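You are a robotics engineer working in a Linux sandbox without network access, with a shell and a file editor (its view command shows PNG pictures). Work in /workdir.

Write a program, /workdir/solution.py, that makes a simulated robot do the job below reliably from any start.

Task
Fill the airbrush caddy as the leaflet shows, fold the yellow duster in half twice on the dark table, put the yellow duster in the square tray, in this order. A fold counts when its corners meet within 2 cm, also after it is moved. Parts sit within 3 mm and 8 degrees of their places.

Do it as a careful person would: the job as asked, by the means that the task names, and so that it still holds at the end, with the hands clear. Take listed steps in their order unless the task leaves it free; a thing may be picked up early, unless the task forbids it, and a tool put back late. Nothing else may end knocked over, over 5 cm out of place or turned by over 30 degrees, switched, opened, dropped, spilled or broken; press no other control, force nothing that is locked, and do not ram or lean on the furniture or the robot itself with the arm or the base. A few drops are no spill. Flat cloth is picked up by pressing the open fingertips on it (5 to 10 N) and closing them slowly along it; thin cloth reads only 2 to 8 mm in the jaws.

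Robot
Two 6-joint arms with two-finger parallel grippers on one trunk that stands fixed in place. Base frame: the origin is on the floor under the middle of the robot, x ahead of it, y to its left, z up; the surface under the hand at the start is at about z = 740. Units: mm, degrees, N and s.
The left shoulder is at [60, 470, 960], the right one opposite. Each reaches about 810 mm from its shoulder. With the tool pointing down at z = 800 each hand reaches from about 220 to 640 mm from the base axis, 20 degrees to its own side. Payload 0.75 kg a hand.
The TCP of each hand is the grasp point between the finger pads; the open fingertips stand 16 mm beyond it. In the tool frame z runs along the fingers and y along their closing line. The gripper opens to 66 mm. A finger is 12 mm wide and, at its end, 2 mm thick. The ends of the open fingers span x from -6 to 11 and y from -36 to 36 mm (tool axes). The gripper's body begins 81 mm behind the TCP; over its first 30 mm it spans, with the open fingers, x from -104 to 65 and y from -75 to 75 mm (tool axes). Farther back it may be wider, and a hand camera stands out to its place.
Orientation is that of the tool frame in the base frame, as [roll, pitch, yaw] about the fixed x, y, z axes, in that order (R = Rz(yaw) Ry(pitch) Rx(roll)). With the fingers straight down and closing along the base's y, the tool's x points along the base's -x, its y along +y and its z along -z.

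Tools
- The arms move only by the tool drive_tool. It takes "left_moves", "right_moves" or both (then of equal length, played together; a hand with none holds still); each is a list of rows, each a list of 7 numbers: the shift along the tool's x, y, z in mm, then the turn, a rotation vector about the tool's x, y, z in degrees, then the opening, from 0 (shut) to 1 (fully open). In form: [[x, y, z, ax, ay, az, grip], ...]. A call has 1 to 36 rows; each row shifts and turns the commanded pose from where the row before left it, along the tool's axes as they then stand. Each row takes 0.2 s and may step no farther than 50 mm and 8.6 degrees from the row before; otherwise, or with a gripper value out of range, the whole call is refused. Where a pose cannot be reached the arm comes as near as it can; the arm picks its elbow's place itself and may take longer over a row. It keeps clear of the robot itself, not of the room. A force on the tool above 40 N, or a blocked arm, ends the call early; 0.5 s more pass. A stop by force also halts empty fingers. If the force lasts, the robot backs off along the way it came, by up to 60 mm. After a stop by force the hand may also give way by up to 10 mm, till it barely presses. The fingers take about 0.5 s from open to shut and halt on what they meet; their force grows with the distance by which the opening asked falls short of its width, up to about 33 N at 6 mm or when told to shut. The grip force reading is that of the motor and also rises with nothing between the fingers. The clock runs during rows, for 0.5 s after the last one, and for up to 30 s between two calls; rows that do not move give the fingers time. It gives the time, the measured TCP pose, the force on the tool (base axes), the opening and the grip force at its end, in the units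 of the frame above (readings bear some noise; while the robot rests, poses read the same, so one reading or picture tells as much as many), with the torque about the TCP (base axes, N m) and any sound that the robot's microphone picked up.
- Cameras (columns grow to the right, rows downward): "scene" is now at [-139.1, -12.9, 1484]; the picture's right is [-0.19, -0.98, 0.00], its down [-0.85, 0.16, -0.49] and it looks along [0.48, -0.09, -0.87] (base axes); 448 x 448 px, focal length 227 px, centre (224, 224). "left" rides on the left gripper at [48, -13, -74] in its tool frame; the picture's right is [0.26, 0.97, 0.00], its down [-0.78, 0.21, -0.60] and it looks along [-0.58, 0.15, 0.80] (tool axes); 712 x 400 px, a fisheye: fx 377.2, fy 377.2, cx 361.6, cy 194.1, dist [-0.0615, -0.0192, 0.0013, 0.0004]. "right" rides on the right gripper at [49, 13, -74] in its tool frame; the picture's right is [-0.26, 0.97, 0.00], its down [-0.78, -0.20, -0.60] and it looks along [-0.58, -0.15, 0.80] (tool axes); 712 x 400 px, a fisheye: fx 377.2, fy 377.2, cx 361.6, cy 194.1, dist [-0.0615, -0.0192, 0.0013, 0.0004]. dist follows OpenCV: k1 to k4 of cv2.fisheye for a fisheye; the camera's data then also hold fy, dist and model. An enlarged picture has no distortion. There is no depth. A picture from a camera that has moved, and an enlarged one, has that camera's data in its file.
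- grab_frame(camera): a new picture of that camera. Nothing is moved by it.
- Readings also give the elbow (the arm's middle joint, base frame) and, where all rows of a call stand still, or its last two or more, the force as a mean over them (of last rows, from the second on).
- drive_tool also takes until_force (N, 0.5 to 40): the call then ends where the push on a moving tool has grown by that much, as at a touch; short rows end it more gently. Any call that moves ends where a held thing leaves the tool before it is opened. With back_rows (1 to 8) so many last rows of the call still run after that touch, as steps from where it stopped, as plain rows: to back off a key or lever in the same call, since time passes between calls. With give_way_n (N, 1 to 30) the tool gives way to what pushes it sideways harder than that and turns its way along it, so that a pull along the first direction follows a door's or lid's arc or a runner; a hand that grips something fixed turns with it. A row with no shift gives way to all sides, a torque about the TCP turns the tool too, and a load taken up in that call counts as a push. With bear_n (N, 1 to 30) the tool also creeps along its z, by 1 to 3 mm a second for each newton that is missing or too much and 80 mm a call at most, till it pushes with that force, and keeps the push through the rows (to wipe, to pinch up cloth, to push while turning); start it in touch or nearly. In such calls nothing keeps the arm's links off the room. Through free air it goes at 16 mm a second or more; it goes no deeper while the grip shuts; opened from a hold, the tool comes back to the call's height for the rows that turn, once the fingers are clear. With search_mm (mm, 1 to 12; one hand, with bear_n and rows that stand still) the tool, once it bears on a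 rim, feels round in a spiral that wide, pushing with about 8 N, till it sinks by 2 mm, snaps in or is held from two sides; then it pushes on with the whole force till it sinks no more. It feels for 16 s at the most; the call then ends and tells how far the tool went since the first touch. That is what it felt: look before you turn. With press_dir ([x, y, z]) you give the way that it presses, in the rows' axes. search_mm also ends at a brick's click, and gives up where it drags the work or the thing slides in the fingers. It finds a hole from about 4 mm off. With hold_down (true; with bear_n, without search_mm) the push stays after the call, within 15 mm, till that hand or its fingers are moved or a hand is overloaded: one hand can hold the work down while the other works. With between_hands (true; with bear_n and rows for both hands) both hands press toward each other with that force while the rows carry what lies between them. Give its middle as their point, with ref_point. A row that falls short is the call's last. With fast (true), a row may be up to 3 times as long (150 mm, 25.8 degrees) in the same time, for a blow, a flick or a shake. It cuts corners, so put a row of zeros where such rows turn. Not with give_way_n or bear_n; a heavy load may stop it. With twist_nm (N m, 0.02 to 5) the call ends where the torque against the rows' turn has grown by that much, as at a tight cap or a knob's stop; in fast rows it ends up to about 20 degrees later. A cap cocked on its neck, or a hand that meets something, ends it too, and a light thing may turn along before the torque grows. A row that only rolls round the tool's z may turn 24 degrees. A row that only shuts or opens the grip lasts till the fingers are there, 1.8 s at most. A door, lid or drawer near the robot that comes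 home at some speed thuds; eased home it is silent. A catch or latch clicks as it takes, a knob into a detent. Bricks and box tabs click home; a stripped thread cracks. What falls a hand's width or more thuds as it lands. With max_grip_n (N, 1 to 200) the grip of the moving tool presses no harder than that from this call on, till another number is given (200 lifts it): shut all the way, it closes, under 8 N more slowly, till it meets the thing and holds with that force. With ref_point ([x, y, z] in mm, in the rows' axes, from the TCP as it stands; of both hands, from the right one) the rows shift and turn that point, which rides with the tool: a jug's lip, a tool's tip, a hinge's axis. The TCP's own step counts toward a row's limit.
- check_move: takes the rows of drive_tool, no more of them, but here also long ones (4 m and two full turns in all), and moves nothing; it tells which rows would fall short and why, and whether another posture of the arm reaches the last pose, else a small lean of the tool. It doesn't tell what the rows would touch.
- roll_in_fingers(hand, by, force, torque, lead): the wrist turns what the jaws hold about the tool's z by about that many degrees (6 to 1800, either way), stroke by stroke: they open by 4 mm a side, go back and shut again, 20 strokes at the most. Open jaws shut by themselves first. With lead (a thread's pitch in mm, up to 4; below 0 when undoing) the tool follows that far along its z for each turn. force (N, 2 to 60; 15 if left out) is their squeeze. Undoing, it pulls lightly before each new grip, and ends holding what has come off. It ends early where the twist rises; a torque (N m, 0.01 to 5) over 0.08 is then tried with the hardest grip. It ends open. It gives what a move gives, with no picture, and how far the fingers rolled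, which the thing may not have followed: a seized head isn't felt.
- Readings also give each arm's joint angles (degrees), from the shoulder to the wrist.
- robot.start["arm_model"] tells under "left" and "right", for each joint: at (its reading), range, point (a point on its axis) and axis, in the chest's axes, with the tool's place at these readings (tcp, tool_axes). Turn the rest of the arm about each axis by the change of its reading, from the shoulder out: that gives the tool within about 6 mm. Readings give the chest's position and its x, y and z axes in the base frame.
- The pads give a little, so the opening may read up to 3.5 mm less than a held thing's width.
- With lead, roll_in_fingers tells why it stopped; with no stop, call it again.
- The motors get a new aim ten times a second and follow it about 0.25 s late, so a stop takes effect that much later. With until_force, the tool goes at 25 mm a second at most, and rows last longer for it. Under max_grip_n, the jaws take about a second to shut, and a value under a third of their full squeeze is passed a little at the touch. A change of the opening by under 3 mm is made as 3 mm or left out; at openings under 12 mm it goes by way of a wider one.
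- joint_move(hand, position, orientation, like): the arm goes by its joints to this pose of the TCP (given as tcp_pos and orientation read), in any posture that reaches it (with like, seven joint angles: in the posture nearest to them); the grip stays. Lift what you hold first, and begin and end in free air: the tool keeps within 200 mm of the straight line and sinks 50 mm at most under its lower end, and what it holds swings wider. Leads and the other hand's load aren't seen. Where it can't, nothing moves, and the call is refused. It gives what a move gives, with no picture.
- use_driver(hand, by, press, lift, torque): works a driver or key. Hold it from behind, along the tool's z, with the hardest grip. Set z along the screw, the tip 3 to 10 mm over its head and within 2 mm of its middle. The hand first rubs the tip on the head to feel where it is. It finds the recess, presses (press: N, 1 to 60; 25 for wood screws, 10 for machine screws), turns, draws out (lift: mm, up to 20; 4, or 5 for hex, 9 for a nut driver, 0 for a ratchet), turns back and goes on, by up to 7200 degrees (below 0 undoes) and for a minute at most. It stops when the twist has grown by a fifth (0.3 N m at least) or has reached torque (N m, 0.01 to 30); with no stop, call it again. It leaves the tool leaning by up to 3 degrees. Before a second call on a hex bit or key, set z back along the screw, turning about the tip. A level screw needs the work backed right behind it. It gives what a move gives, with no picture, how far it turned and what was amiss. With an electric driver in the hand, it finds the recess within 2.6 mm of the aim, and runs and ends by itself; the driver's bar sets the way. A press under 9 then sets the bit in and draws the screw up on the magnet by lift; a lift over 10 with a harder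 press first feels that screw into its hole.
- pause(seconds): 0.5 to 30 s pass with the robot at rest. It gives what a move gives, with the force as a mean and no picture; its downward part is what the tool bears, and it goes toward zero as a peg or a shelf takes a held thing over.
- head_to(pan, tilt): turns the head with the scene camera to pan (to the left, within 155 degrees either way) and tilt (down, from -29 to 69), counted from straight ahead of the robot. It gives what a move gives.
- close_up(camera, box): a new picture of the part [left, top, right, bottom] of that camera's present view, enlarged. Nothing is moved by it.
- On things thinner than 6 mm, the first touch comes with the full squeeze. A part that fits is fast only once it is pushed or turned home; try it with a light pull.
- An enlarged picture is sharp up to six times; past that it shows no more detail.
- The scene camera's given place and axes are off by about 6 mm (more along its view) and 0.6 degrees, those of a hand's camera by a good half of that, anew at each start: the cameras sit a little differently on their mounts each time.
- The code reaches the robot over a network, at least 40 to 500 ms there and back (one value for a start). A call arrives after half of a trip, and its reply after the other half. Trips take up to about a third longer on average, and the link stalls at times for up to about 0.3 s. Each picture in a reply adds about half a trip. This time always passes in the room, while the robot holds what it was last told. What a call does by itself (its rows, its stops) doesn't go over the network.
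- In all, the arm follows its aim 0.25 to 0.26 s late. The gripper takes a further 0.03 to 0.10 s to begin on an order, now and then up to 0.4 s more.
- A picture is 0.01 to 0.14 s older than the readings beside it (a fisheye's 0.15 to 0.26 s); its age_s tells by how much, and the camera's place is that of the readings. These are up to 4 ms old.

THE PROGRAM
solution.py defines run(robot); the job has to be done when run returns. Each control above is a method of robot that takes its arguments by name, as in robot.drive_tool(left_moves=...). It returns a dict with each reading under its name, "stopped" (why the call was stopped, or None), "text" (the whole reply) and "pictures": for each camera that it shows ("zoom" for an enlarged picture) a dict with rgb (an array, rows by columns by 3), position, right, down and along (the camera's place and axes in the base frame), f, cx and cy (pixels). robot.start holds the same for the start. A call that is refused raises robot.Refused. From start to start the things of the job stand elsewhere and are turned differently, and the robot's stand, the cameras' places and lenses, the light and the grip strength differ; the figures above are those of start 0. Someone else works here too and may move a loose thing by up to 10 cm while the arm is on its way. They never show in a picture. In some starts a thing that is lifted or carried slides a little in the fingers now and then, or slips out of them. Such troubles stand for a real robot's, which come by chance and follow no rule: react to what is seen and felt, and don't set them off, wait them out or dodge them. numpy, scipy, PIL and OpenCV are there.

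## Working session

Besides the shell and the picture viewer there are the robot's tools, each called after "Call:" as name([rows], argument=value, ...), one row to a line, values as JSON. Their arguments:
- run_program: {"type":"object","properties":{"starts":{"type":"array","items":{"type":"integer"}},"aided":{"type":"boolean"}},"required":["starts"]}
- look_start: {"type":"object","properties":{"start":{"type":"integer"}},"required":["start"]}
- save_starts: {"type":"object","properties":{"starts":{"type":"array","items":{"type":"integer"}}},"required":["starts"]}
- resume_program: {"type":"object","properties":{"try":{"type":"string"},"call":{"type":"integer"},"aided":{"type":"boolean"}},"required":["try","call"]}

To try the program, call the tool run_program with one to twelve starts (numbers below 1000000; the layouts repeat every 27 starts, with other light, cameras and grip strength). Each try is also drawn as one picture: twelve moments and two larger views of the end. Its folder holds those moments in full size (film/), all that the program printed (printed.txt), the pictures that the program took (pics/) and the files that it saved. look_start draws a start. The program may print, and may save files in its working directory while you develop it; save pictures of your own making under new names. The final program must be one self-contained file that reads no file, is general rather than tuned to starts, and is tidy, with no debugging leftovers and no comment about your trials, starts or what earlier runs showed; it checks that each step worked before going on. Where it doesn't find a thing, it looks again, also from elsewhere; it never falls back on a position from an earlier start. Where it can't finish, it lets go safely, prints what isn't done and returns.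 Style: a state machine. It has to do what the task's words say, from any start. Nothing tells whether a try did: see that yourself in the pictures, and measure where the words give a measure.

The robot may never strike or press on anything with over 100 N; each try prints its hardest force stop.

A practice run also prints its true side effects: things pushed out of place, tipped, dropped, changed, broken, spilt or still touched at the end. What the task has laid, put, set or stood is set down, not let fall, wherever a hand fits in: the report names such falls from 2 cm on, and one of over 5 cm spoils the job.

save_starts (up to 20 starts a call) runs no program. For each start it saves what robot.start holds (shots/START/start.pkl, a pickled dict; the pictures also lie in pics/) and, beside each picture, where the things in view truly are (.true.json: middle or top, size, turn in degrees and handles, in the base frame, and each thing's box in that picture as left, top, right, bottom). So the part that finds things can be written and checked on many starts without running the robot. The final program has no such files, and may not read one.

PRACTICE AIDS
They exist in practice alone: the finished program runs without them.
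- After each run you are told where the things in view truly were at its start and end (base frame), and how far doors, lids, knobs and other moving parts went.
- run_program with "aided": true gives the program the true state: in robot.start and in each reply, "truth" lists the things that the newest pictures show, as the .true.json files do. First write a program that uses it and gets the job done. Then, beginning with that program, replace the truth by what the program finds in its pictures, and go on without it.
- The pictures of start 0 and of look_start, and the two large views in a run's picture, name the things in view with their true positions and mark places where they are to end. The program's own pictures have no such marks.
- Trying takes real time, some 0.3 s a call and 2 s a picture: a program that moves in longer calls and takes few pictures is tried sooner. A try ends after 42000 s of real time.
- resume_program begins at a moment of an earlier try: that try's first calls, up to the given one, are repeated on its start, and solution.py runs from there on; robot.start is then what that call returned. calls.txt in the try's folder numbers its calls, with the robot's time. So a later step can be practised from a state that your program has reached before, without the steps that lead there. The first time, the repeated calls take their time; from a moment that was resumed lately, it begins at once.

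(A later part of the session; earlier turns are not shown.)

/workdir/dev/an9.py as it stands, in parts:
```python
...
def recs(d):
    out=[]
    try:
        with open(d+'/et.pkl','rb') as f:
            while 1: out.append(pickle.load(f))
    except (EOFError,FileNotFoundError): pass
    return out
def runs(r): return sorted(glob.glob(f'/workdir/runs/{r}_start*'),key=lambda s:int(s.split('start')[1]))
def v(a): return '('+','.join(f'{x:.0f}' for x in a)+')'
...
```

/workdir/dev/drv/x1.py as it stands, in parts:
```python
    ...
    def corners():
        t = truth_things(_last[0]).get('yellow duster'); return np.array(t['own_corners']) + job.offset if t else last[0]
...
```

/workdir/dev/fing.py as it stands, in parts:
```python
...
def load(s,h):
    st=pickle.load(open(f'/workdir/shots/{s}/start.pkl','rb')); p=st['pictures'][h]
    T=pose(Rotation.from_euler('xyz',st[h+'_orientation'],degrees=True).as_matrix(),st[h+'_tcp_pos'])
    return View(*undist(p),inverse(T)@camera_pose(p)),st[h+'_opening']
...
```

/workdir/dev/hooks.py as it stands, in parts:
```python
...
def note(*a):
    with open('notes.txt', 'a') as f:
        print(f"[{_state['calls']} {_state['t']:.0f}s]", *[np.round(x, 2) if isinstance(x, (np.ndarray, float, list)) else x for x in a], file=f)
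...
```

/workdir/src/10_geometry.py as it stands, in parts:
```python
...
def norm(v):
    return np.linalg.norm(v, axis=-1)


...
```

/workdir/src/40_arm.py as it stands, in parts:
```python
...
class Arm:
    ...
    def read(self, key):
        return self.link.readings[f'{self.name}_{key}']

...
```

View /workdir/dev/a.png

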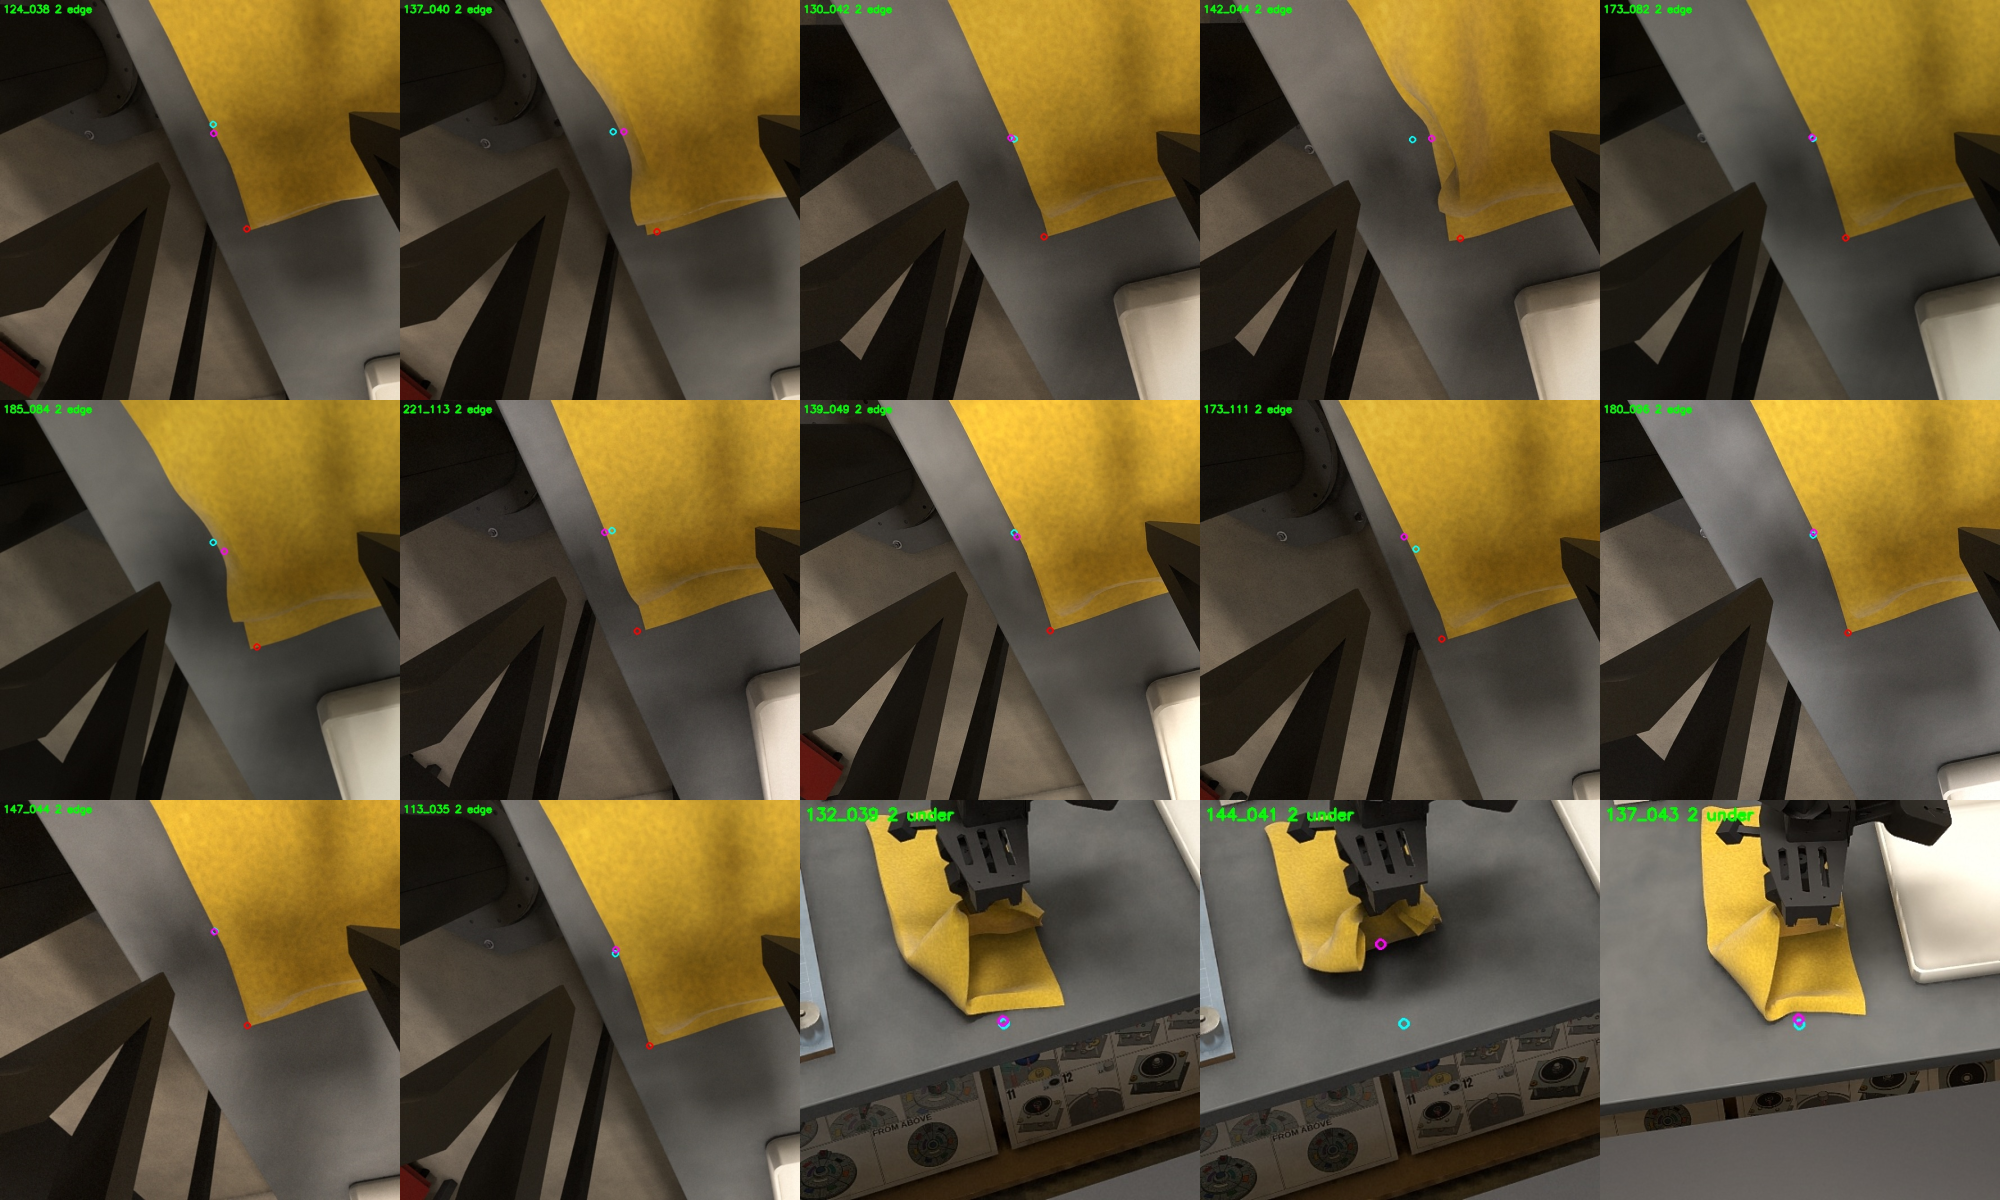

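```bash
cd /workdir/dev; cat > an26.py <<'EOF'
from an9 import *
import cv2
G={}; exec(''.join(open(f).read() for f in sorted(glob.glob('/workdir/src/*.py')))+'\ndef note(*a): pass',G)
rows=[]
for pat in sys.argv[1].split(','):
  for d in runs(pat):
    RR=recs(d); R={r['tag']:r for r in RR[::-1]}
    fs=sorted(glob.glob(d+'/half_*.pkl'))
    if not fs or 'half' not in R: continue
    s=pickle.load(open(fs[0],'rb')); vw=G['View'](s['rgb'],s['f'],s['centre'],s['T']); vw.balance=s['balance']; cl=G['Cloth'](vw); c=R['half']['c']
    u=G['unit'](cl.corners[1]-cl.corners[0]); w=np.cross([0,0,1],u); o=cl.outline-cl.corners[0]; x=o@u; y=o@w; L=np.linalg.norm(cl.corners[1]-cl.corners[0])
    W=[(y[abs(x-t*L)<6].max()-y[abs(x-t*L)<6].min()) for t in(.1,.3,.5,.7,.9)]
    q=R.get('2 left') or R.get('quarter'); q2=R.get('quarter'); n=c[2]-c[1]; f=c[3]-c[0]
    a=np.degrees(np.arctan2(u[1],u[0]))
    print(d[-4:],f'{int(d[-4:])%27:2d}','W',v(W),f'a{a:.0f}','n',v(n[:2]),'f',v(f[:2]),*(['c3',v((q2['c'][3]-q2['c'][0])[:2]),'c2-c1',v((q['c'][2]-q['c'][1])[:2]),v((q2['c'][2]-q2['c'][1])[:2])] if q2 else []))
    rows.append([*W,n[1],f[1]])
A=np.array(rows); np.set_printoptions(precision=2)
for k in(5,6):
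    X=np.c_[A[:,[0,4]]-135,np.ones(len(A))]; b=np.linalg.lstsq(X,A[:,k],rcond=None)[0]; print(b,'sd',A[:,k].std(),'res',(A[:,k]-X@b).std())
EOF
python an26.py 038,039,040,041
```

```text
5205 21 W (125,117,119,117,126) a0 n (10,0) f (0,9) c3 (7,7) c2-c1 (8,-5) (8,-5)
5237 26 W (122,116,119,115,121) a-1 n (10,-3) f (-1,4) c3 (14,-21) c2-c1 (-5,-2) (-5,-2)
5256 18 W (125,116,122,119,125) a0 n (9,-1) f (-4,7) c3 (3,10) c2-c1 (-6,-4) (-6,-4)
5291 26 W (124,120,125,121,117) a-1 n (4,0) f (-7,2) c3 (9,3) c2-c1 (0,0) (0,0)
5310 18 W (128,125,123,124,127) a-2 n (6,8) f (-7,6) c3 (12,10) c2-c1 (0,3) (0,3)
5340 21 W (126,118,119,121,127) a-3 n (7,2) f (-3,8) c3 (10,4) c2-c1 (2,-4) (2,-4)
5364 18 W (128,124,123,125,129) a-2 n (9,5) f (-3,12) c3 (13,4) c2-c1 (9,-3) (9,-3)
5394 21 W (123,123,129,125,124) a0 n (3,-4) f (-5,-3) c3 (15,-20) c2-c1 (-6,-6) (-6,-6)
5426 26 W (127,119,124,124,129) a-5 n (9,2) f (0,13) c3 (4,9) c2-c1 (4,-2) (4,-2)
5448 21 W (128,123,123,125,129) a-3 n (6,4) f (-7,10) c3 (16,0) c2-c1 (10,-2) (10,-2)
5480 26 W (126,117,119,116,126) a-3 n (7,-2) f (-2,8) c3 (10,18) c2-c1 (1,-7) (1,-7)
5499 18 W (128,121,123,122,126) a0 n (7,6) f (-6,8) c3 (15,8) c2-c1 (2,3) (2,3)
5529 21 W (128,123,126,126,130) a-3 n (10,6) f (-3,13) c3 (13,4) c2-c1 (8,1) (8,1)
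5561 26 W (127,122,124,119,122) a-2 n (4,1) f (-7,5) c3 (12,-3) c2-c1 (-2,4) (-2,4)
5562  0 W (128,123,124,126,130) a-2 n (11,5) f (-2,14) c3 (4,8) c2-c1 (6,-3) (6,-3)
5596  7 W (127,120,122,120,125) a-1 n (6,4) f (-6,7) c3 (14,1) c2-c1 (-3,16) (-3,16)
5635 19 W (125,113,117,115,123) a-2 n (9,-2) f (-4,4) c3 (10,2) c2-c1 (3,-8) (3,-8)
5655 12 W (126,118,121,126,129) a-0 n (12,2) f (2,11) c3 (11,2) c2-c1 (-1,3) (-1,3)
5695 25 W (128,123,125,126,130) a-2 n (7,3) f (-2,14) c3 (12,3) c2-c1 (2,12) (2,12)
5702  5 W (128,125,124,124,129) a-2 n (7,8) f (-8,11) c3 (13,3) c2-c1 (5,3) (5,3)
5742 18 W (128,125,127,126,131) a-2 n (9,7) f (-2,16) c3 (13,2) c2-c1 (2,2) (2,2)
5772 21 W (125,120,124,126,131) a-4 n (13,0) f (1,15) c3 (10,5) c2-c1 (2,-4) (2,-4)
5804 26 W (126,115,118,120,126) a-1 n (9,0) f (-1,10) c3 (6,7) c2-c1 (9,-8) (9,-8)
5823 18 W (128,123,125,125,129) a-2 n (6,8) f (-4,11) c3 (14,0) c2-c1 (0,16) (0,16)
5853 21 W (128,123,123,123,127) a-1 n (5,3) f (-8,8) c3 (13,3) c2-c1 (2,3) (2,-2)
5885 26 W (121,116,119,117,114) a0 n (6,-2) f (-6,2) c3 (16,-20) c2-c1 (-4,3) (-1,-8)
5904 18 W (128,125,126,126,131) a-2 n (10,8) f (-2,13) c3 (13,2) c2-c1 (2,14) (0,13)
5917  4 W (127,123,126,126,130) a-2 n (8,5) f (-1,15) c3 (12,4) c2-c1 (3,3) (5,-3)
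5949  9 W (127,124,122,124,127) a-1 n (5,9) f (-9,8) c3 (12,3) c2-c1 (3,11) (1,7)
5978 11 W (128,122,128,126,130) a-5 n (8,5) f (-4,13) c3 (13,3) c2-c1 (3,1) (4,-1)
6010 16 W (128,120,125,126,130) a-4 n (9,2) f (0,12) c3 (14,2) c2-c1 (2,10) (7,1)
6040 19 W (123,119,126,121,126) a-2 n (2,-2) f (-11,-7) c3 (18,-21) c2-c1 (-7,3) (-7,-3)
6068 20 W (127,122,121,122,126) a0 n (4,7) f (-7,8) c3 (13,3) c2-c1 (4,1) (4,-1)
6099 24 W (128,124,126,126,130) a-2 n (8,6) f (-3,16) c3 (12,4) c2-c1 (1,3) (2,-2)
6105  3 W (128,122,128,125,127) a-4 n (7,5) f (-7,9) c3 (15,1) c2-c1 (-3,13) (-20,9)
6135  6 W (128,122,122,122,126) a-1 n (4,7) f (-7,8) c3 (13,4) c2-c1 (3,1) (3,1)
6182 26 W (128,124,125,125,130) a-2 n (10,6) f (-1,15) c3 (12,3) c2-c1 (4,0) (5,-1)
6202 19 W (124,115,119,119,123) a-2 n (8,2) f (-8,7) c3 (13,2) c2-c1 (-5,13) (-5,2)
6220 10 W (128,122,122,123,126) a0 n (5,7) f (-9,7) c3 (13,2) c2-c1 (5,-1) (5,-6)
6253 16 W (127,123,126,126,130) a-2 n (10,5) f (-2,14) c3 (15,2) c2-c1 (8,-2) (7,1)
6268  4 W (128,127,126,124,126) a1 n (1,12) f (-13,6) c3 (13,6) c2-c1 (3,0) (3,4)
6300  9 W (130,127,129,126,129) a-2 n (1,17) f (-10,10) c3 (17,0) c2-c1 (-4,22) (-5,18)
6329 11 W (127,126,128,127,130) a-3 n (9,9) f (-6,16) c3 (14,6) c2-c1 (4,5) (4,3)
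6363 18 W (127,127,127,127,130) a-2 n (5,12) f (-8,13) c3 (13,4) c2-c1 (1,20) (-1,13)
6392 20 W (128,124,126,126,131) a-2 n (9,6) f (-2,16) c3 (14,2) c2-c1 (0,22) (-2,15)
6423 24 W (128,126,127,127,131) a-2 n (8,9) f (-3,14) c3 (13,3) c2-c1 (0,9) (0,4)
6426  0 W (127,124,126,127,131) a-4 n (9,4) f (-2,15) c3 (14,2) c2-c1 (-1,6) (-1,0)
6461  8 W (128,118,118,114,124) a-4 n (1,7) f (-12,-3) c3 (19,-17) c2-c1 (-3,10) (-7,1)
[ 1.99 -0.13 19.85] sd 4.2784992176644785 res 2.6178066554166635
[ 0.37  0.92 19.75] sd 5.194648688795037 res 3.3244626891177793
```

```bash
cd /workdir/dev; cat > an27.py <<'EOF'
from an9 import *
# true corners after every move of a state
def calls(d):
    out=[]
    with open(d+'/calls.pkl','rb') as f:
        try:
            while 1:
                c,k,r=pickle.load(f); t=r.get('truth') or []; t={x['name']:x for x in (t['things'] if isinstance(t,dict) else t)}.get('yellow duster')
                out.append((c,len(k.get('right_moves',k.get('left_moves',[]))),r.get('time_s'),r.get('right_tcp_pos'),r.get('right_opening'),t and np.array(t['own_corners'])))
        except EOFError: pass
    return out
if __name__=='__main__':
  for s in sys.argv[1].split(','):
    d=glob.glob(f'/workdir/runs/*_start{s}')[-1]; C=calls(d); S=[(int(a),b) for a,b in re.findall(r'\[(\d+) \d+s\] STATE (\w+)',open(d+'/notes.txt').read())]
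    i=[k for k,x in enumerate(S) if x[1]==sys.argv[2]][0]; print('==',s); last=None
    for n in range(S[i][0],S[i+1][0]):
        c,rows,t,p,o,k=C[n]
        if k is None or c!='drive_tool' or (last is not None and abs(k-last).max()<1.5): continue
        last=k; print(n+1,rows,v(p),f'{o:.0f}','c0',v(k[0]),'c3-c0',v(k[3]-k[0]),'c1-c0',v(k[1]-k[0]),'c2-c1',v(k[2]-k[1]))
EOF
python an27.py 6461,6040,6202,6423 fold_again; python an27.py 6182,6423 stow
```

```text
== 6461
152 32 (402,-40,792) 66 c0 (641,-105,741) c3-c0 (-12,-3,0) c1-c0 (-259,16,0) c2-c1 (1,7,2)
158 17 (417,-40,756) 4 c0 (640,-105,741) c3-c0 (-12,-3,0) c1-c0 (-251,34,0) c2-c1 (-2,1,1)
159 7 (416,-42,771) 3 c0 (640,-105,741) c3-c0 (-12,-3,0) c1-c0 (-250,30,14) c2-c1 (-1,1,4)
160 17 (456,-44,815) 3 c0 (640,-105,741) c3-c0 (-12,-3,0) c1-c0 (-212,25,66) c2-c1 (3,-2,6)
162 29 (316,-35,1033) 3 c0 (302,-94,786) c3-c0 (27,18,10) c1-c0 (-9,18,238) c2-c1 (6,-3,6)
163 27 (377,-36,856) 3 c0 (336,-86,612) c3-c0 (11,3,11) c1-c0 (16,12,236) c2-c1 (8,-4,4)
164 26 (574,-36,853) 3 c0 (411,-79,741) c3-c0 (19,-18,4) c1-c0 (145,5,90) c2-c1 (4,-4,8)
165 8 (525,-35,867) 3 c0 (411,-79,741) c3-c0 (19,-18,4) c1-c0 (93,7,107) c2-c1 (4,-4,7)
167 12 (517,-35,850) 3 c0 (411,-79,741) c3-c0 (19,-18,4) c1-c0 (79,9,92) c2-c1 (2,-2,8)
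169 16 (494,-34,829) 3 c0 (411,-79,741) c3-c0 (19,-18,4) c1-c0 (54,10,73) c2-c1 (-1,3,9)
170 13 (469,-32,800) 3 c0 (411,-79,741) c3-c0 (18,-18,4) c1-c0 (29,12,47) c2-c1 (0,2,9)
171 8 (458,-27,786) 3 c0 (411,-79,741) c3-c0 (18,-18,4) c1-c0 (17,17,33) c2-c1 (-1,5,9)
172 3 (455,-29,780) 3 c0 (411,-79,741) c3-c0 (18,-18,4) c1-c0 (15,14,26) c2-c1 (0,1,11)
174 4 (445,-24,780) 44 c0 (411,-79,741) c3-c0 (18,-18,4) c1-c0 (5,8,2) c2-c1 (-3,10,1)
178 8 (445,-23,763) 44 c0 (411,-79,741) c3-c0 (18,-17,4) c1-c0 (2,12,3) c2-c1 (-4,8,2)
179 5 (444,-23,760) 43 c0 (409,-78,742) c3-c0 (19,-18,3) c1-c0 (2,11,2) c2-c1 (-3,8,1)
180 9 (442,-25,760) 65 c0 (410,-80,742) c3-c0 (19,-17,3) c1-c0 (2,12,3) c2-c1 (1,-1,9)
181 6 (440,-26,781) 66 c0 (409,-79,741) c3-c0 (19,-17,4) c1-c0 (1,12,2) c2-c1 (-7,1,0)
== 6040
121 31 (402,-102,792) 66 c0 (641,-155,741) c3-c0 (-11,-7,0) c1-c0 (-261,9,0) c2-c1 (2,-2,1)
125 17 (414,-96,756) 3 c0 (638,-156,741) c3-c0 (-9,-5,3) c1-c0 (-251,24,0) c2-c1 (-3,-1,0)
126 7 (411,-98,772) 3 c0 (639,-155,741) c3-c0 (-9,-6,3) c1-c0 (-248,16,18) c2-c1 (-3,-1,0)
127 17 (452,-101,814) 3 c0 (639,-155,741) c3-c0 (-9,-6,3) c1-c0 (-202,9,63) c2-c1 (-3,-1,0)
129 29 (312,-95,1033) 3 c0 (309,-144,783) c3-c0 (27,10,12) c1-c0 (-5,2,236) c2-c1 (-2,-2,1)
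131 28 (382,-95,855) 3 c0 (346,-141,610) c3-c0 (-3,-12,14) c1-c0 (24,0,231) c2-c1 (-1,-1,1)
132 27 (572,-94,848) 3 c0 (400,-139,741) c3-c0 (17,-19,5) c1-c0 (161,-1,86) c2-c1 (3,-3,4)
134 11 (526,-93,872) 3 c0 (400,-139,741) c3-c0 (17,-19,5) c1-c0 (115,0,112) c2-c1 (4,-3,5)
137 9 (514,-102,845) 3 c0 (399,-138,741) c3-c0 (17,-20,5) c1-c0 (103,-10,83) c2-c1 (2,-2,6)
139 11 (491,-101,832) 3 c0 (399,-138,741) c3-c0 (17,-20,5) c1-c0 (78,-8,71) c2-c1 (2,-3,6)
140 3 (491,-102,830) 3 c0 (399,-138,741) c3-c0 (17,-20,5) c1-c0 (78,-9,69) c2-c1 (2,-3,6)
141 13 (466,-102,803) 3 c0 (399,-138,741) c3-c0 (17,-20,5) c1-c0 (51,-9,43) c2-c1 (3,-3,6)
142 8 (452,-101,782) 3 c0 (399,-138,741) c3-c0 (17,-20,5) c1-c0 (32,-6,24) c2-c1 (4,-4,6)
143 3 (449,-103,780) 3 c0 (399,-138,741) c3-c0 (17,-20,5) c1-c0 (30,-8,23) c2-c1 (3,-3,6)
144 3 (452,-100,780) 3 c0 (399,-138,741) c3-c0 (17,-20,5) c1-c0 (32,-5,24) c2-c1 (5,-4,4)
146 4 (440,-98,783) 44 c0 (399,-138,741) c3-c0 (17,-21,1) c1-c0 (22,-11,2) c2-c1 (-7,3,-1)
152 5 (442,-95,759) 39 c0 (399,-138,743) c3-c0 (17,-21,0) c1-c0 (23,-13,1) c2-c1 (-7,-2,0)
153 10 (441,-94,759) 65 c0 (397,-150,742) c3-c0 (17,-21,1) c1-c0 (24,-13,2) c2-c1 (-7,-3,0)
154 6 (441,-94,779) 66 c0 (396,-152,741) c3-c0 (18,-21,1) c1-c0 (25,-14,2) c2-c1 (-7,-3,0)
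== 6202
123 30 (391,-97,793) 66 c0 (634,-155,741) c3-c0 (-8,7,2) c1-c0 (-261,8,0) c2-c1 (8,2,2)
129 17 (411,-96,756) 8 c0 (633,-158,741) c3-c0 (-4,8,2) c1-c0 (-250,30,0) c2-c1 (-2,-9,0)
130 7 (409,-99,773) 7 c0 (634,-158,741) c3-c0 (-5,8,2) c1-c0 (-253,28,7) c2-c1 (0,-5,-1)
131 17 (449,-100,814) 2 c0 (634,-158,741) c3-c0 (-5,8,2) c1-c0 (-259,12,0) c2-c1 (40,7,70)
133 11 (406,-95,772) 2 c0 (631,-157,741) c3-c0 (-9,7,2) c1-c0 (-260,10,0) c2-c1 (5,31,6)
134 4 (394,-94,771) 44 c0 (631,-157,741) c3-c0 (-8,7,2) c1-c0 (-260,9,0) c2-c1 (-1,11,3)
141 17 (415,-98,756) 4 c0 (635,-156,741) c3-c0 (-9,7,2) c1-c0 (-252,29,0) c2-c1 (-3,6,0)
142 7 (414,-99,775) 4 c0 (636,-156,741) c3-c0 (-8,7,2) c1-c0 (-252,30,10) c2-c1 (-2,0,7)
143 17 (453,-101,814) 4 c0 (636,-156,741) c3-c0 (-8,7,2) c1-c0 (-219,34,60) c2-c1 (2,-9,6)
145 29 (312,-98,1033) 4 c0 (302,-152,784) c3-c0 (17,13,13) c1-c0 (-23,24,233) c2-c1 (7,-10,8)
146 27 (374,-98,856) 4 c0 (346,-153,611) c3-c0 (6,1,15) c1-c0 (-5,26,229) c2-c1 (14,-14,9)
147 26 (578,-96,854) 4 c0 (413,-154,742) c3-c0 (14,2,0) c1-c0 (142,27,83) c2-c1 (-2,0,6)
148 11 (523,-99,869) 4 c0 (413,-154,742) c3-c0 (14,2,0) c1-c0 (78,28,106) c2-c1 (0,-3,6)
150 9 (518,-102,852) 4 c0 (413,-154,742) c3-c0 (14,2,0) c1-c0 (74,23,88) c2-c1 (-1,-2,10)
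152 12 (496,-102,828) 4 c0 (413,-154,742) c3-c0 (14,2,0) c1-c0 (53,20,64) c2-c1 (-3,2,10)
153 13 (470,-101,802) 4 c0 (413,-154,742) c3-c0 (14,2,0) c1-c0 (28,21,37) c2-c1 (-4,5,9)
154 8 (457,-100,783) 4 c0 (413,-154,742) c3-c0 (14,2,0) c1-c0 (17,20,17) c2-c1 (-5,9,8)
155 3 (457,-98,783) 4 c0 (413,-154,742) c3-c0 (14,2,0) c1-c0 (15,23,17) c2-c1 (-4,8,8)
156 3 (455,-99,780) 4 c0 (413,-154,742) c3-c0 (14,2,0) c1-c0 (14,21,14) c2-c1 (-5,9,8)
158 4 (444,-98,781) 44 c0 (413,-154,741) c3-c0 (14,2,0) c1-c0 (13,7,3) c2-c1 (-5,13,-1)
162 8 (446,-94,770) 41 c0 (413,-154,741) c3-c0 (14,2,0) c1-c0 (13,7,3) c2-c1 (-6,10,-1)
163 5 (445,-94,760) 43 c0 (413,-154,744) c3-c0 (13,2,-2) c1-c0 (15,6,1) c2-c1 (-6,5,0)
164 9 (445,-93,760) 66 c0 (412,-162,744) c3-c0 (14,2,-2) c1-c0 (15,5,1) c2-c1 (-4,4,0)
165 6 (445,-94,781) 66 c0 (413,-163,741) c3-c0 (13,2,0) c1-c0 (15,5,3) c2-c1 (-5,2,0)
== 6423
179 32 (316,-116,802) 66 c0 (557,-173,741) c3-c0 (-3,14,2) c1-c0 (-260,12,0) c2-c1 (8,9,2)
184 17 (338,-114,756) 3 c0 (558,-173,741) c3-c0 (-3,14,3) c1-c0 (-251,33,0) c2-c1 (4,3,1)
185 7 (336,-116,771) 3 c0 (559,-173,741) c3-c0 (-3,15,3) c1-c0 (-249,26,9) c2-c1 (4,3,4)
186 17 (373,-115,816) 3 c0 (560,-173,741) c3-c0 (-3,15,3) c1-c0 (-214,19,52) c2-c1 (6,2,5)
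188 31 (203,-110,1037) 3 c0 (216,-166,784) c3-c0 (14,12,14) c1-c0 (-27,13,227) c2-c1 (5,3,5)
189 30 (295,-107,861) 3 c0 (239,-162,619) c3-c0 (3,0,14) c1-c0 (34,12,217) c2-c1 (5,3,6)
190 29 (526,-106,861) 3 c0 (358,-164,741) c3-c0 (13,3,0) c1-c0 (149,17,92) c2-c1 (5,3,6)
191 9 (476,-106,872) 3 c0 (358,-164,741) c3-c0 (13,3,0) c1-c0 (101,14,104) c2-c1 (4,3,5)
193 9 (464,-115,852) 3 c0 (357,-164,741) c3-c0 (13,3,0) c1-c0 (86,7,83) c2-c1 (5,3,5)
195 11 (440,-115,834) 3 c0 (357,-164,741) c3-c0 (13,3,0) c1-c0 (60,9,66) c2-c1 (5,2,5)
196 13 (413,-112,809) 3 c0 (357,-164,741) c3-c0 (13,3,0) c1-c0 (31,13,41) c2-c1 (6,1,6)
197 8 (402,-113,789) 3 c0 (357,-164,741) c3-c0 (13,3,0) c1-c0 (19,13,21) c2-c1 (7,1,6)
198 3 (400,-112,784) 3 c0 (357,-164,741) c3-c0 (13,3,0) c1-c0 (16,14,17) c2-c1 (7,1,6)
200 4 (387,-110,785) 44 c0 (357,-164,741) c3-c0 (13,3,0) c1-c0 (8,4,2) c2-c1 (0,9,1)
205 5 (388,-108,762) 44 c0 (357,-165,741) c3-c0 (13,4,0) c1-c0 (8,3,5) c2-c1 (-1,10,0)
206 9 (389,-108,762) 65 c0 (357,-165,741) c3-c0 (13,3,0) c1-c0 (8,1,5) c2-c1 (0,3,2)
207 6 (389,-108,785) 66 c0 (357,-165,741) c3-c0 (13,3,0) c1-c0 (8,0,3) c2-c1 (0,4,2)
== 6182
150 23 (534,-103,792) 66 c0 (404,-148,741) c3-c0 (12,3,0) c1-c0 (4,4,2) c2-c1 (5,-1,2)
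156 16 (508,-91,756) 7 c0 (410,-149,741) c3-c0 (14,3,0) c1-c0 (4,3,2) c2-c1 (4,0,2)
157 7 (505,-88,769) 6 c0 (400,-144,741) c3-c0 (14,2,0) c1-c0 (6,2,2) c2-c1 (5,1,2)
158 29 (529,-119,779) 6 c0 (413,-132,741) c3-c0 (14,-3,0) c1-c0 (9,-2,3) c2-c1 (6,0,2)
159 25 (515,-149,793) 6 c0 (412,-115,741) c3-c0 (11,-10,0) c1-c0 (7,-6,3) c2-c1 (5,-3,2)
160 24 (481,-166,802) 6 c0 (413,-91,741) c3-c0 (4,-14,0) c1-c0 (3,-9,3) c2-c1 (2,-5,2)
161 23 (521,-340,802) 6 c0 (456,-249,760) c3-c0 (4,-8,-14) c1-c0 (4,-11,-10) c2-c1 (-1,-11,0)
162 9 (521,-380,778) 6 c0 (461,-270,747) c3-c0 (3,-13,-2) c1-c0 (3,-17,2) c2-c1 (-1,-12,1)
163 4 (522,-393,779) 44 c0 (461,-269,747) c3-c0 (3,-14,-2) c1-c0 (3,-18,2) c2-c1 (-2,-10,1)
== 6423
218 23 (480,-93,799) 66 c0 (357,-165,741) c3-c0 (13,3,0) c1-c0 (8,0,3) c2-c1 (0,4,2)
224 16 (452,-95,761) 8 c0 (345,-158,741) c3-c0 (16,1,0) c1-c0 (7,-1,2) c2-c1 (-1,5,1)
225 7 (452,-95,781) 3 c0 (343,-155,741) c3-c0 (17,0,0) c1-c0 (8,0,2) c2-c1 (-2,6,1)
226 32 (478,-125,793) 3 c0 (366,-136,741) c3-c0 (15,-7,0) c1-c0 (6,-4,2) c2-c1 (1,7,1)
227 26 (462,-158,796) 3 c0 (360,-114,741) c3-c0 (10,-13,0) c1-c0 (4,-6,2) c2-c1 (4,6,1)
228 26 (431,-178,804) 3 c0 (365,-92,741) c3-c0 (2,-17,0) c1-c0 (1,-7,2) c2-c1 (6,3,1)
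229 27 (416,-391,804) 3 c0 (359,-299,757) c3-c0 (0,-8,-12) c1-c0 (1,-3,0) c2-c1 (6,3,0)
230 9 (415,-433,779) 3 c0 (355,-326,746) c3-c0 (2,-11,-1) c1-c0 (2,-6,2) c2-c1 (8,3,1)
231 4 (416,-445,780) 44 c0 (355,-326,746) c3-c0 (2,-11,-1) c1-c0 (2,-6,2) c2-c1 (8,1,1)
```

```bash
cd /workdir/dev; for r in 034 035 036 037 038; do ls ../runs/${r}_*/ov/*_c_* | sed 's/.*_c_//' | sort | uniq -c | tr '\n' ' '; echo; done; grep -H "closed" ../runs/03[4-8]_*/notes.txt | awk '{print $1,$2,$(NF-1),$NF}' | sed 's/..\/runs\///; s/notes.txt//' | awk '$3>5' | head -30
```

```text
      2 2_corner.jpg       1 2_edge.jpg       1 2_half_down.jpg       1 2_laid.jpg       1 2_risen.jpg       1 2_under.jpg       1 quarter.jpg 
      2 2_corner.jpg       1 2_edge.jpg       1 2_half_down.jpg       1 2_laid.jpg       1 2_risen.jpg       1 2_under.jpg       1 quarter.jpg 
     48 1_corner.jpg      24 1_edge.jpg      12 1_half_down.jpg      24 1_laid.jpg      12 1_turned.jpg      24 2_corner.jpg      12 2_edge.jpg      12 2_half_down.jpg      12 2_laid.jpg      12 2_risen.jpg      12 2_towed.jpg      12 2_under.jpg      12 3_edge.jpg      12 3_laid.jpg      12 3_over_tray.jpg      12 3_swung.jpg      12 flat.jpg      12 half.jpg      12 quarter.jpg      12 stowed.jpg 
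     48 1_corner.jpg      24 1_edge.jpg      12 1_half_down.jpg      24 1_laid.jpg      12 1_turned.jpg      24 2_corner.jpg      12 2_edge.jpg      12 2_half_down.jpg      12 2_laid.jpg      12 2_risen.jpg      12 2_towed.jpg      12 2_under.jpg      12 flat.jpg      12 half.jpg      12 quarter.jpg 
     48 1_corner.jpg      24 1_edge.jpg      12 1_half_down.jpg      24 1_laid.jpg      12 1_turned.jpg      24 2_corner.jpg      12 2_edge.jpg      12 2_half_down.jpg      12 2_laid.jpg      12 2_risen.jpg      12 2_towed.jpg      12 2_under.jpg      12 flat.jpg      12 half.jpg      12 quarter.jpg 
034_start4230/:[142 314s] 27.3 ]
035_start4071/:[132 300s] 8.9 ]
036_start4557/:[24 77s] 26.0 32.9
036_start4557/:[75 199s] 9.9 ]
036_start4557/:[113 288s] 33.1 ]
036_start4557/:[150 368s] 32.7 ]
036_start4574/:[23 73s] 26.0 23.2
036_start4574/:[42 109s] 16.9 23.3
036_start4574/:[60 136s] 14.0 23.1
036_start4574/:[111 234s] 23.1 ]
036_start4574/:[150 318s] 21.4 ]
036_start4574/:[187 384s] 22.5 ]
036_start4616/:[51 182s] 24.0 27.8
036_start4616/:[84 242s] 11.7 ]
036_start4616/:[122 329s] 27.9 ]
036_start4616/:[159 403s] 22.7 ]
036_start4622/:[26 76s] 21.0 32.5
036_start4622/:[50 116s] 17.0 32.4
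036_start4622/:[105 222s] 25.2 ]
036_start4622/:[144 306s] 24.3 ]
036_start4622/:[182 381s] 32.4 ]
036_start4651/:[31 111s] 12.6 25.2
036_start4651/:[52 149s] 26.0 24.7
036_start4651/:[107 263s] 14. ]
036_start4651/:[146 346s] 24.7 ]
036_start4651/:[184 418s] 6.1 ]
036_start4679/:[24 74s] 21.0 31.7
036_start4679/:[47 108s] 19.0 32.4
036_start4679/:[66 138s] 30.0 32.4
036_start4679/:[117 237s] 31.3 ]
```

```bash
cd /workdir/dev; cat > an28.py <<'EOF'
from an27 import *
# stow: distance of each corner from the grip, and the layers' offsets, move by move
for pat in sys.argv[1].split(','):
  for d in runs(pat):
    txt=open(d+'/notes.txt').read(); S=[(int(a),b) for a,b in re.findall(r'\[(\d+) \d+s\] STATE (\w+)',txt)]
    i=[k for k,x in enumerate(S) if x[1]=='stow']
    if not i: continue
    C=calls(d); i=i[-1]; seq=[C[n] for n in range(S[i][0],S[i+1][0]) if C[n][0]=='drive_tool' and C[n][5] is not None]
    held=[k for k,x in enumerate(seq) if x[4]<12]
    if not held: continue
    def off(x,m): 
        k=x[5]; u=np.array(m)[:2]; return (k[:,:2]-k[0,:2])@u
    R={r['tag']:r for r in recs(d)}
    if '3 laid' not in R: continue
    y=R['3 laid']['T'][1][:2,1]; y=y/np.linalg.norm(y); y*=np.sign(-y[1]); a0=off(seq[0],(1,0)); a1=off(seq[-1],y); P=R['3 laid']['P']
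    c=R['3 laid']['c']; tip=(R['3 laid']['tips'][1][:2]-c[0,:2])@y; e=R['3 before']['extra']['edges'][0]-R['3 before']['c'][0]
    print(d[-4:],[P[k][4] for k in('opening','rise','force') if k in P],'j',*[f'{seq[k][4]:.1f}' for k in held],'shift c1 c2 c3',v((a1-a0)[1:]),'taken',round(e[0]-tip))
EOF
python an28.py 036,039,040,041
```

```text
4557 [44, (6, 0), 3] j 2.9 2.9 2.9 2.9 2.9 2.9 2.9 shift c1 c2 c3 (6,-0,-6) taken 34
4574 [44, (6, 0), 3] j 3.6 3.3 3.3 3.3 3.3 3.3 3.3 shift c1 c2 c3 (8,12,-2) taken 37
4616 [44, (6, 0), 3] j 3.4 3.1 3.1 3.1 3.1 3.1 3.1 shift c1 c2 c3 (-3,-9,-9) taken 34
4622 [44, (6, 0), 3] j 3.0 3.0 2.9 2.9 3.0 3.0 3.0 shift c1 c2 c3 (11,9,2) taken 46
4651 [44, (6, 0), 3] j 3.9 3.9 3.6 3.6 3.6 3.6 3.6 shift c1 c2 c3 (-6,-6,-10) taken 39
4679 [44, (6, 0), 3] j 3.6 3.6 3.2 3.2 3.2 3.2 3.2 shift c1 c2 c3 (3,-0,-0) taken 32
4710 [44, (6, 0), 3] j 4.8 3.0 3.0 3.0 3.0 3.0 3.0 shift c1 c2 c3 (2,3,-6) taken 31
4741 [44, (6, 0), 3] j 3.4 3.1 3.1 3.1 3.1 3.1 3.1 shift c1 c2 c3 (0,-1,-4) taken 36
4762 [44, (6, 0), 3] j 4.6 3.4 3.2 3.2 3.2 3.2 3.2 shift c1 c2 c3 (6,8,-2) taken 32
4798 [44, (6, 0), 3] j 6.4 3.3 3.3 3.3 3.3 3.3 3.3 shift c1 c2 c3 (-1,2,1) taken 28
4831 [44, (6, 0), 3] j 8.1 3.0 3.0 3.0 3.0 3.0 3.0 shift c1 c2 c3 (-1,5,-2) taken 34
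4851 [44, (6, 0), 3] j 9.0 7.0 7.0 7.0 3.2 3.2 3.2 shift c1 c2 c3 (4,14,0) taken 23
5529 [44, (6, 0), 3] j 7.7 7.0 7.0 6.9 3.4 3.4 3.4 shift c1 c2 c3 (9,5,-0) taken 25
5561 [44, (6, 0), 3] j 4.1 3.6 3.6 3.6 3.6 3.6 3.6 shift c1 c2 c3 (8,8,1) taken 36
5562 [44, (6, 0), 3] j 10.7 10.0 10.0 10.0 9.6 9.6 9.6 shift c1 c2 c3 (17,16,-1) taken 19
5596 [44, (6, 0), 3] j 3.2 3.2 3.2 3.2 3.2 3.2 3.2 shift c1 c2 c3 (4,-1,-2) taken 40
5635 [44, (6, 0), 3] j 8.6 7.9 3.6 3.6 3.6 3.6 3.6 shift c1 c2 c3 (9,8,-2) taken 34
5655 [44, (6, 0), 3] j 8.1 7.6 7.6 7.6 3.6 3.6 3.6 shift c1 c2 c3 (13,14,-1) taken 22
5695 [44, (6, 0), 3] j 4.3 3.5 3.5 3.5 3.5 3.5 3.9 shift c1 c2 c3 (-1,-2,-8) taken 46
5702 [44, (6, 0), 3] j 7.9 3.3 3.3 3.3 3.3 3.3 3.3 shift c1 c2 c3 (3,-2,-6) taken 34
5742 [44, (6, 0), 3] j 3.0 3.0 3.0 3.0 3.0 3.0 3.0 shift c1 c2 c3 (8,6,-1) taken 17
5772 [44, (6, 0), 3] j 3.4 3.0 3.0 3.0 3.0 3.0 3.0 shift c1 c2 c3 (6,9,-3) taken 29
5804 [44, (6, 0), 3] j 3.6 3.4 3.4 3.4 3.2 3.2 3.2 shift c1 c2 c3 (2,3,-5) taken 43
5823 [44, (6, 0), 3] j 3.4 3.1 3.1 3.1 3.1 3.1 3.1 shift c1 c2 c3 (1,0,-3) taken 29
5853 [44, (3.2, 2), 4] j 8.5 3.3 3.3 3.3 3.3 3.3 3.3 shift c1 c2 c3 (1,-0,-2) taken 38
5885 [44, (1.6, 1), 4] j 3.4 3.0 3.0 3.0 3.0 3.0 3.0 shift c1 c2 c3 (5,10,-1) taken 32
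5917 [44, (3.2, 2), 4] j 3.7 3.5 3.5 3.4 3.4 3.4 3.4 shift c1 c2 c3 (-2,-3,-5) taken 43
5949 [44, (1.6, 1), 4] j 4.1 3.6 3.5 3.5 3.4 3.4 3.4 shift c1 c2 c3 (-2,-5,-2) taken 49
6010 [44, (3.2, 2), 4] j 3.6 3.4 3.4 3.4 3.4 3.4 3.4 shift c1 c2 c3 (7,-0,-2) taken 44
6068 [34, (3.2, 2), 5] j 4.2 3.6 3.6 3.6 3.6 3.6 3.6 shift c1 c2 c3 (-1,-1,-0) taken 38
6099 [44, (3.2, 2), 4] j 7.0 3.1 3.1 3.1 3.1 3.1 3.1 shift c1 c2 c3 (-0,1,1) taken 29
6105 [44, (1.6, 1), 4] j 3.5 3.2 3.2 3.2 3.2 3.2 3.2 shift c1 c2 c3 (-5,-3,-5) taken 39
6135 [34, (3.2, 2), 5] j 8.7 6.1 6.1 6.0 5.4 5.4 5.6 shift c1 c2 c3 (1,12,-0) taken 18
6182 [] j 7.1 6.5 6.5 6.5 6.5 6.5 6.5 shift c1 c2 c3 (14,19,2) taken 26
6202 [] j 8.0 6.6 6.6 6.6 3.1 3.1 3.1 shift c1 c2 c3 (-0,4,-1) taken 35
6220 [] j 3.6 3.4 3.2 3.2 3.2 3.2 3.2 shift c1 c2 c3 (-0,-4,2) taken 45
6253 [] j 4.5 3.0 3.0 3.0 3.0 3.0 3.0 shift c1 c2 c3 (1,-0,-0) taken 40
6268 [] j 3.4 3.2 3.2 3.2 3.2 3.2 3.2 shift c1 c2 c3 (3,-2,-9) taken 66
6300 [] j 6.5 2.9 2.9 2.9 2.9 2.9 2.9 shift c1 c2 c3 (1,2,-4) taken 44
6329 [] j 4.9 3.4 3.4 3.4 3.4 3.4 3.4 shift c1 c2 c3 (-1,-2,-5) taken 36
6363 [] j 6.2 3.4 3.4 3.4 3.4 3.4 3.4 shift c1 c2 c3 (-3,-3,-4) taken 40
6392 [] j 6.8 3.2 3.2 3.2 3.2 3.2 3.2 shift c1 c2 c3 (2,5,-2) taken 33
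6423 [] j 8.2 3.3 3.3 3.3 3.3 3.3 3.3 shift c1 c2 c3 (-2,-3,-2) taken 24
6426 [] j 5.9 3.3 3.3 3.3 3.3 3.3 3.3 shift c1 c2 c3 (-2,-6,-11) taken 61
6461 [] j 3.5 3.1 3.1 3.1 3.1 3.1 3.1 shift c1 c2 c3 (-0,-2,-10) taken 34
```

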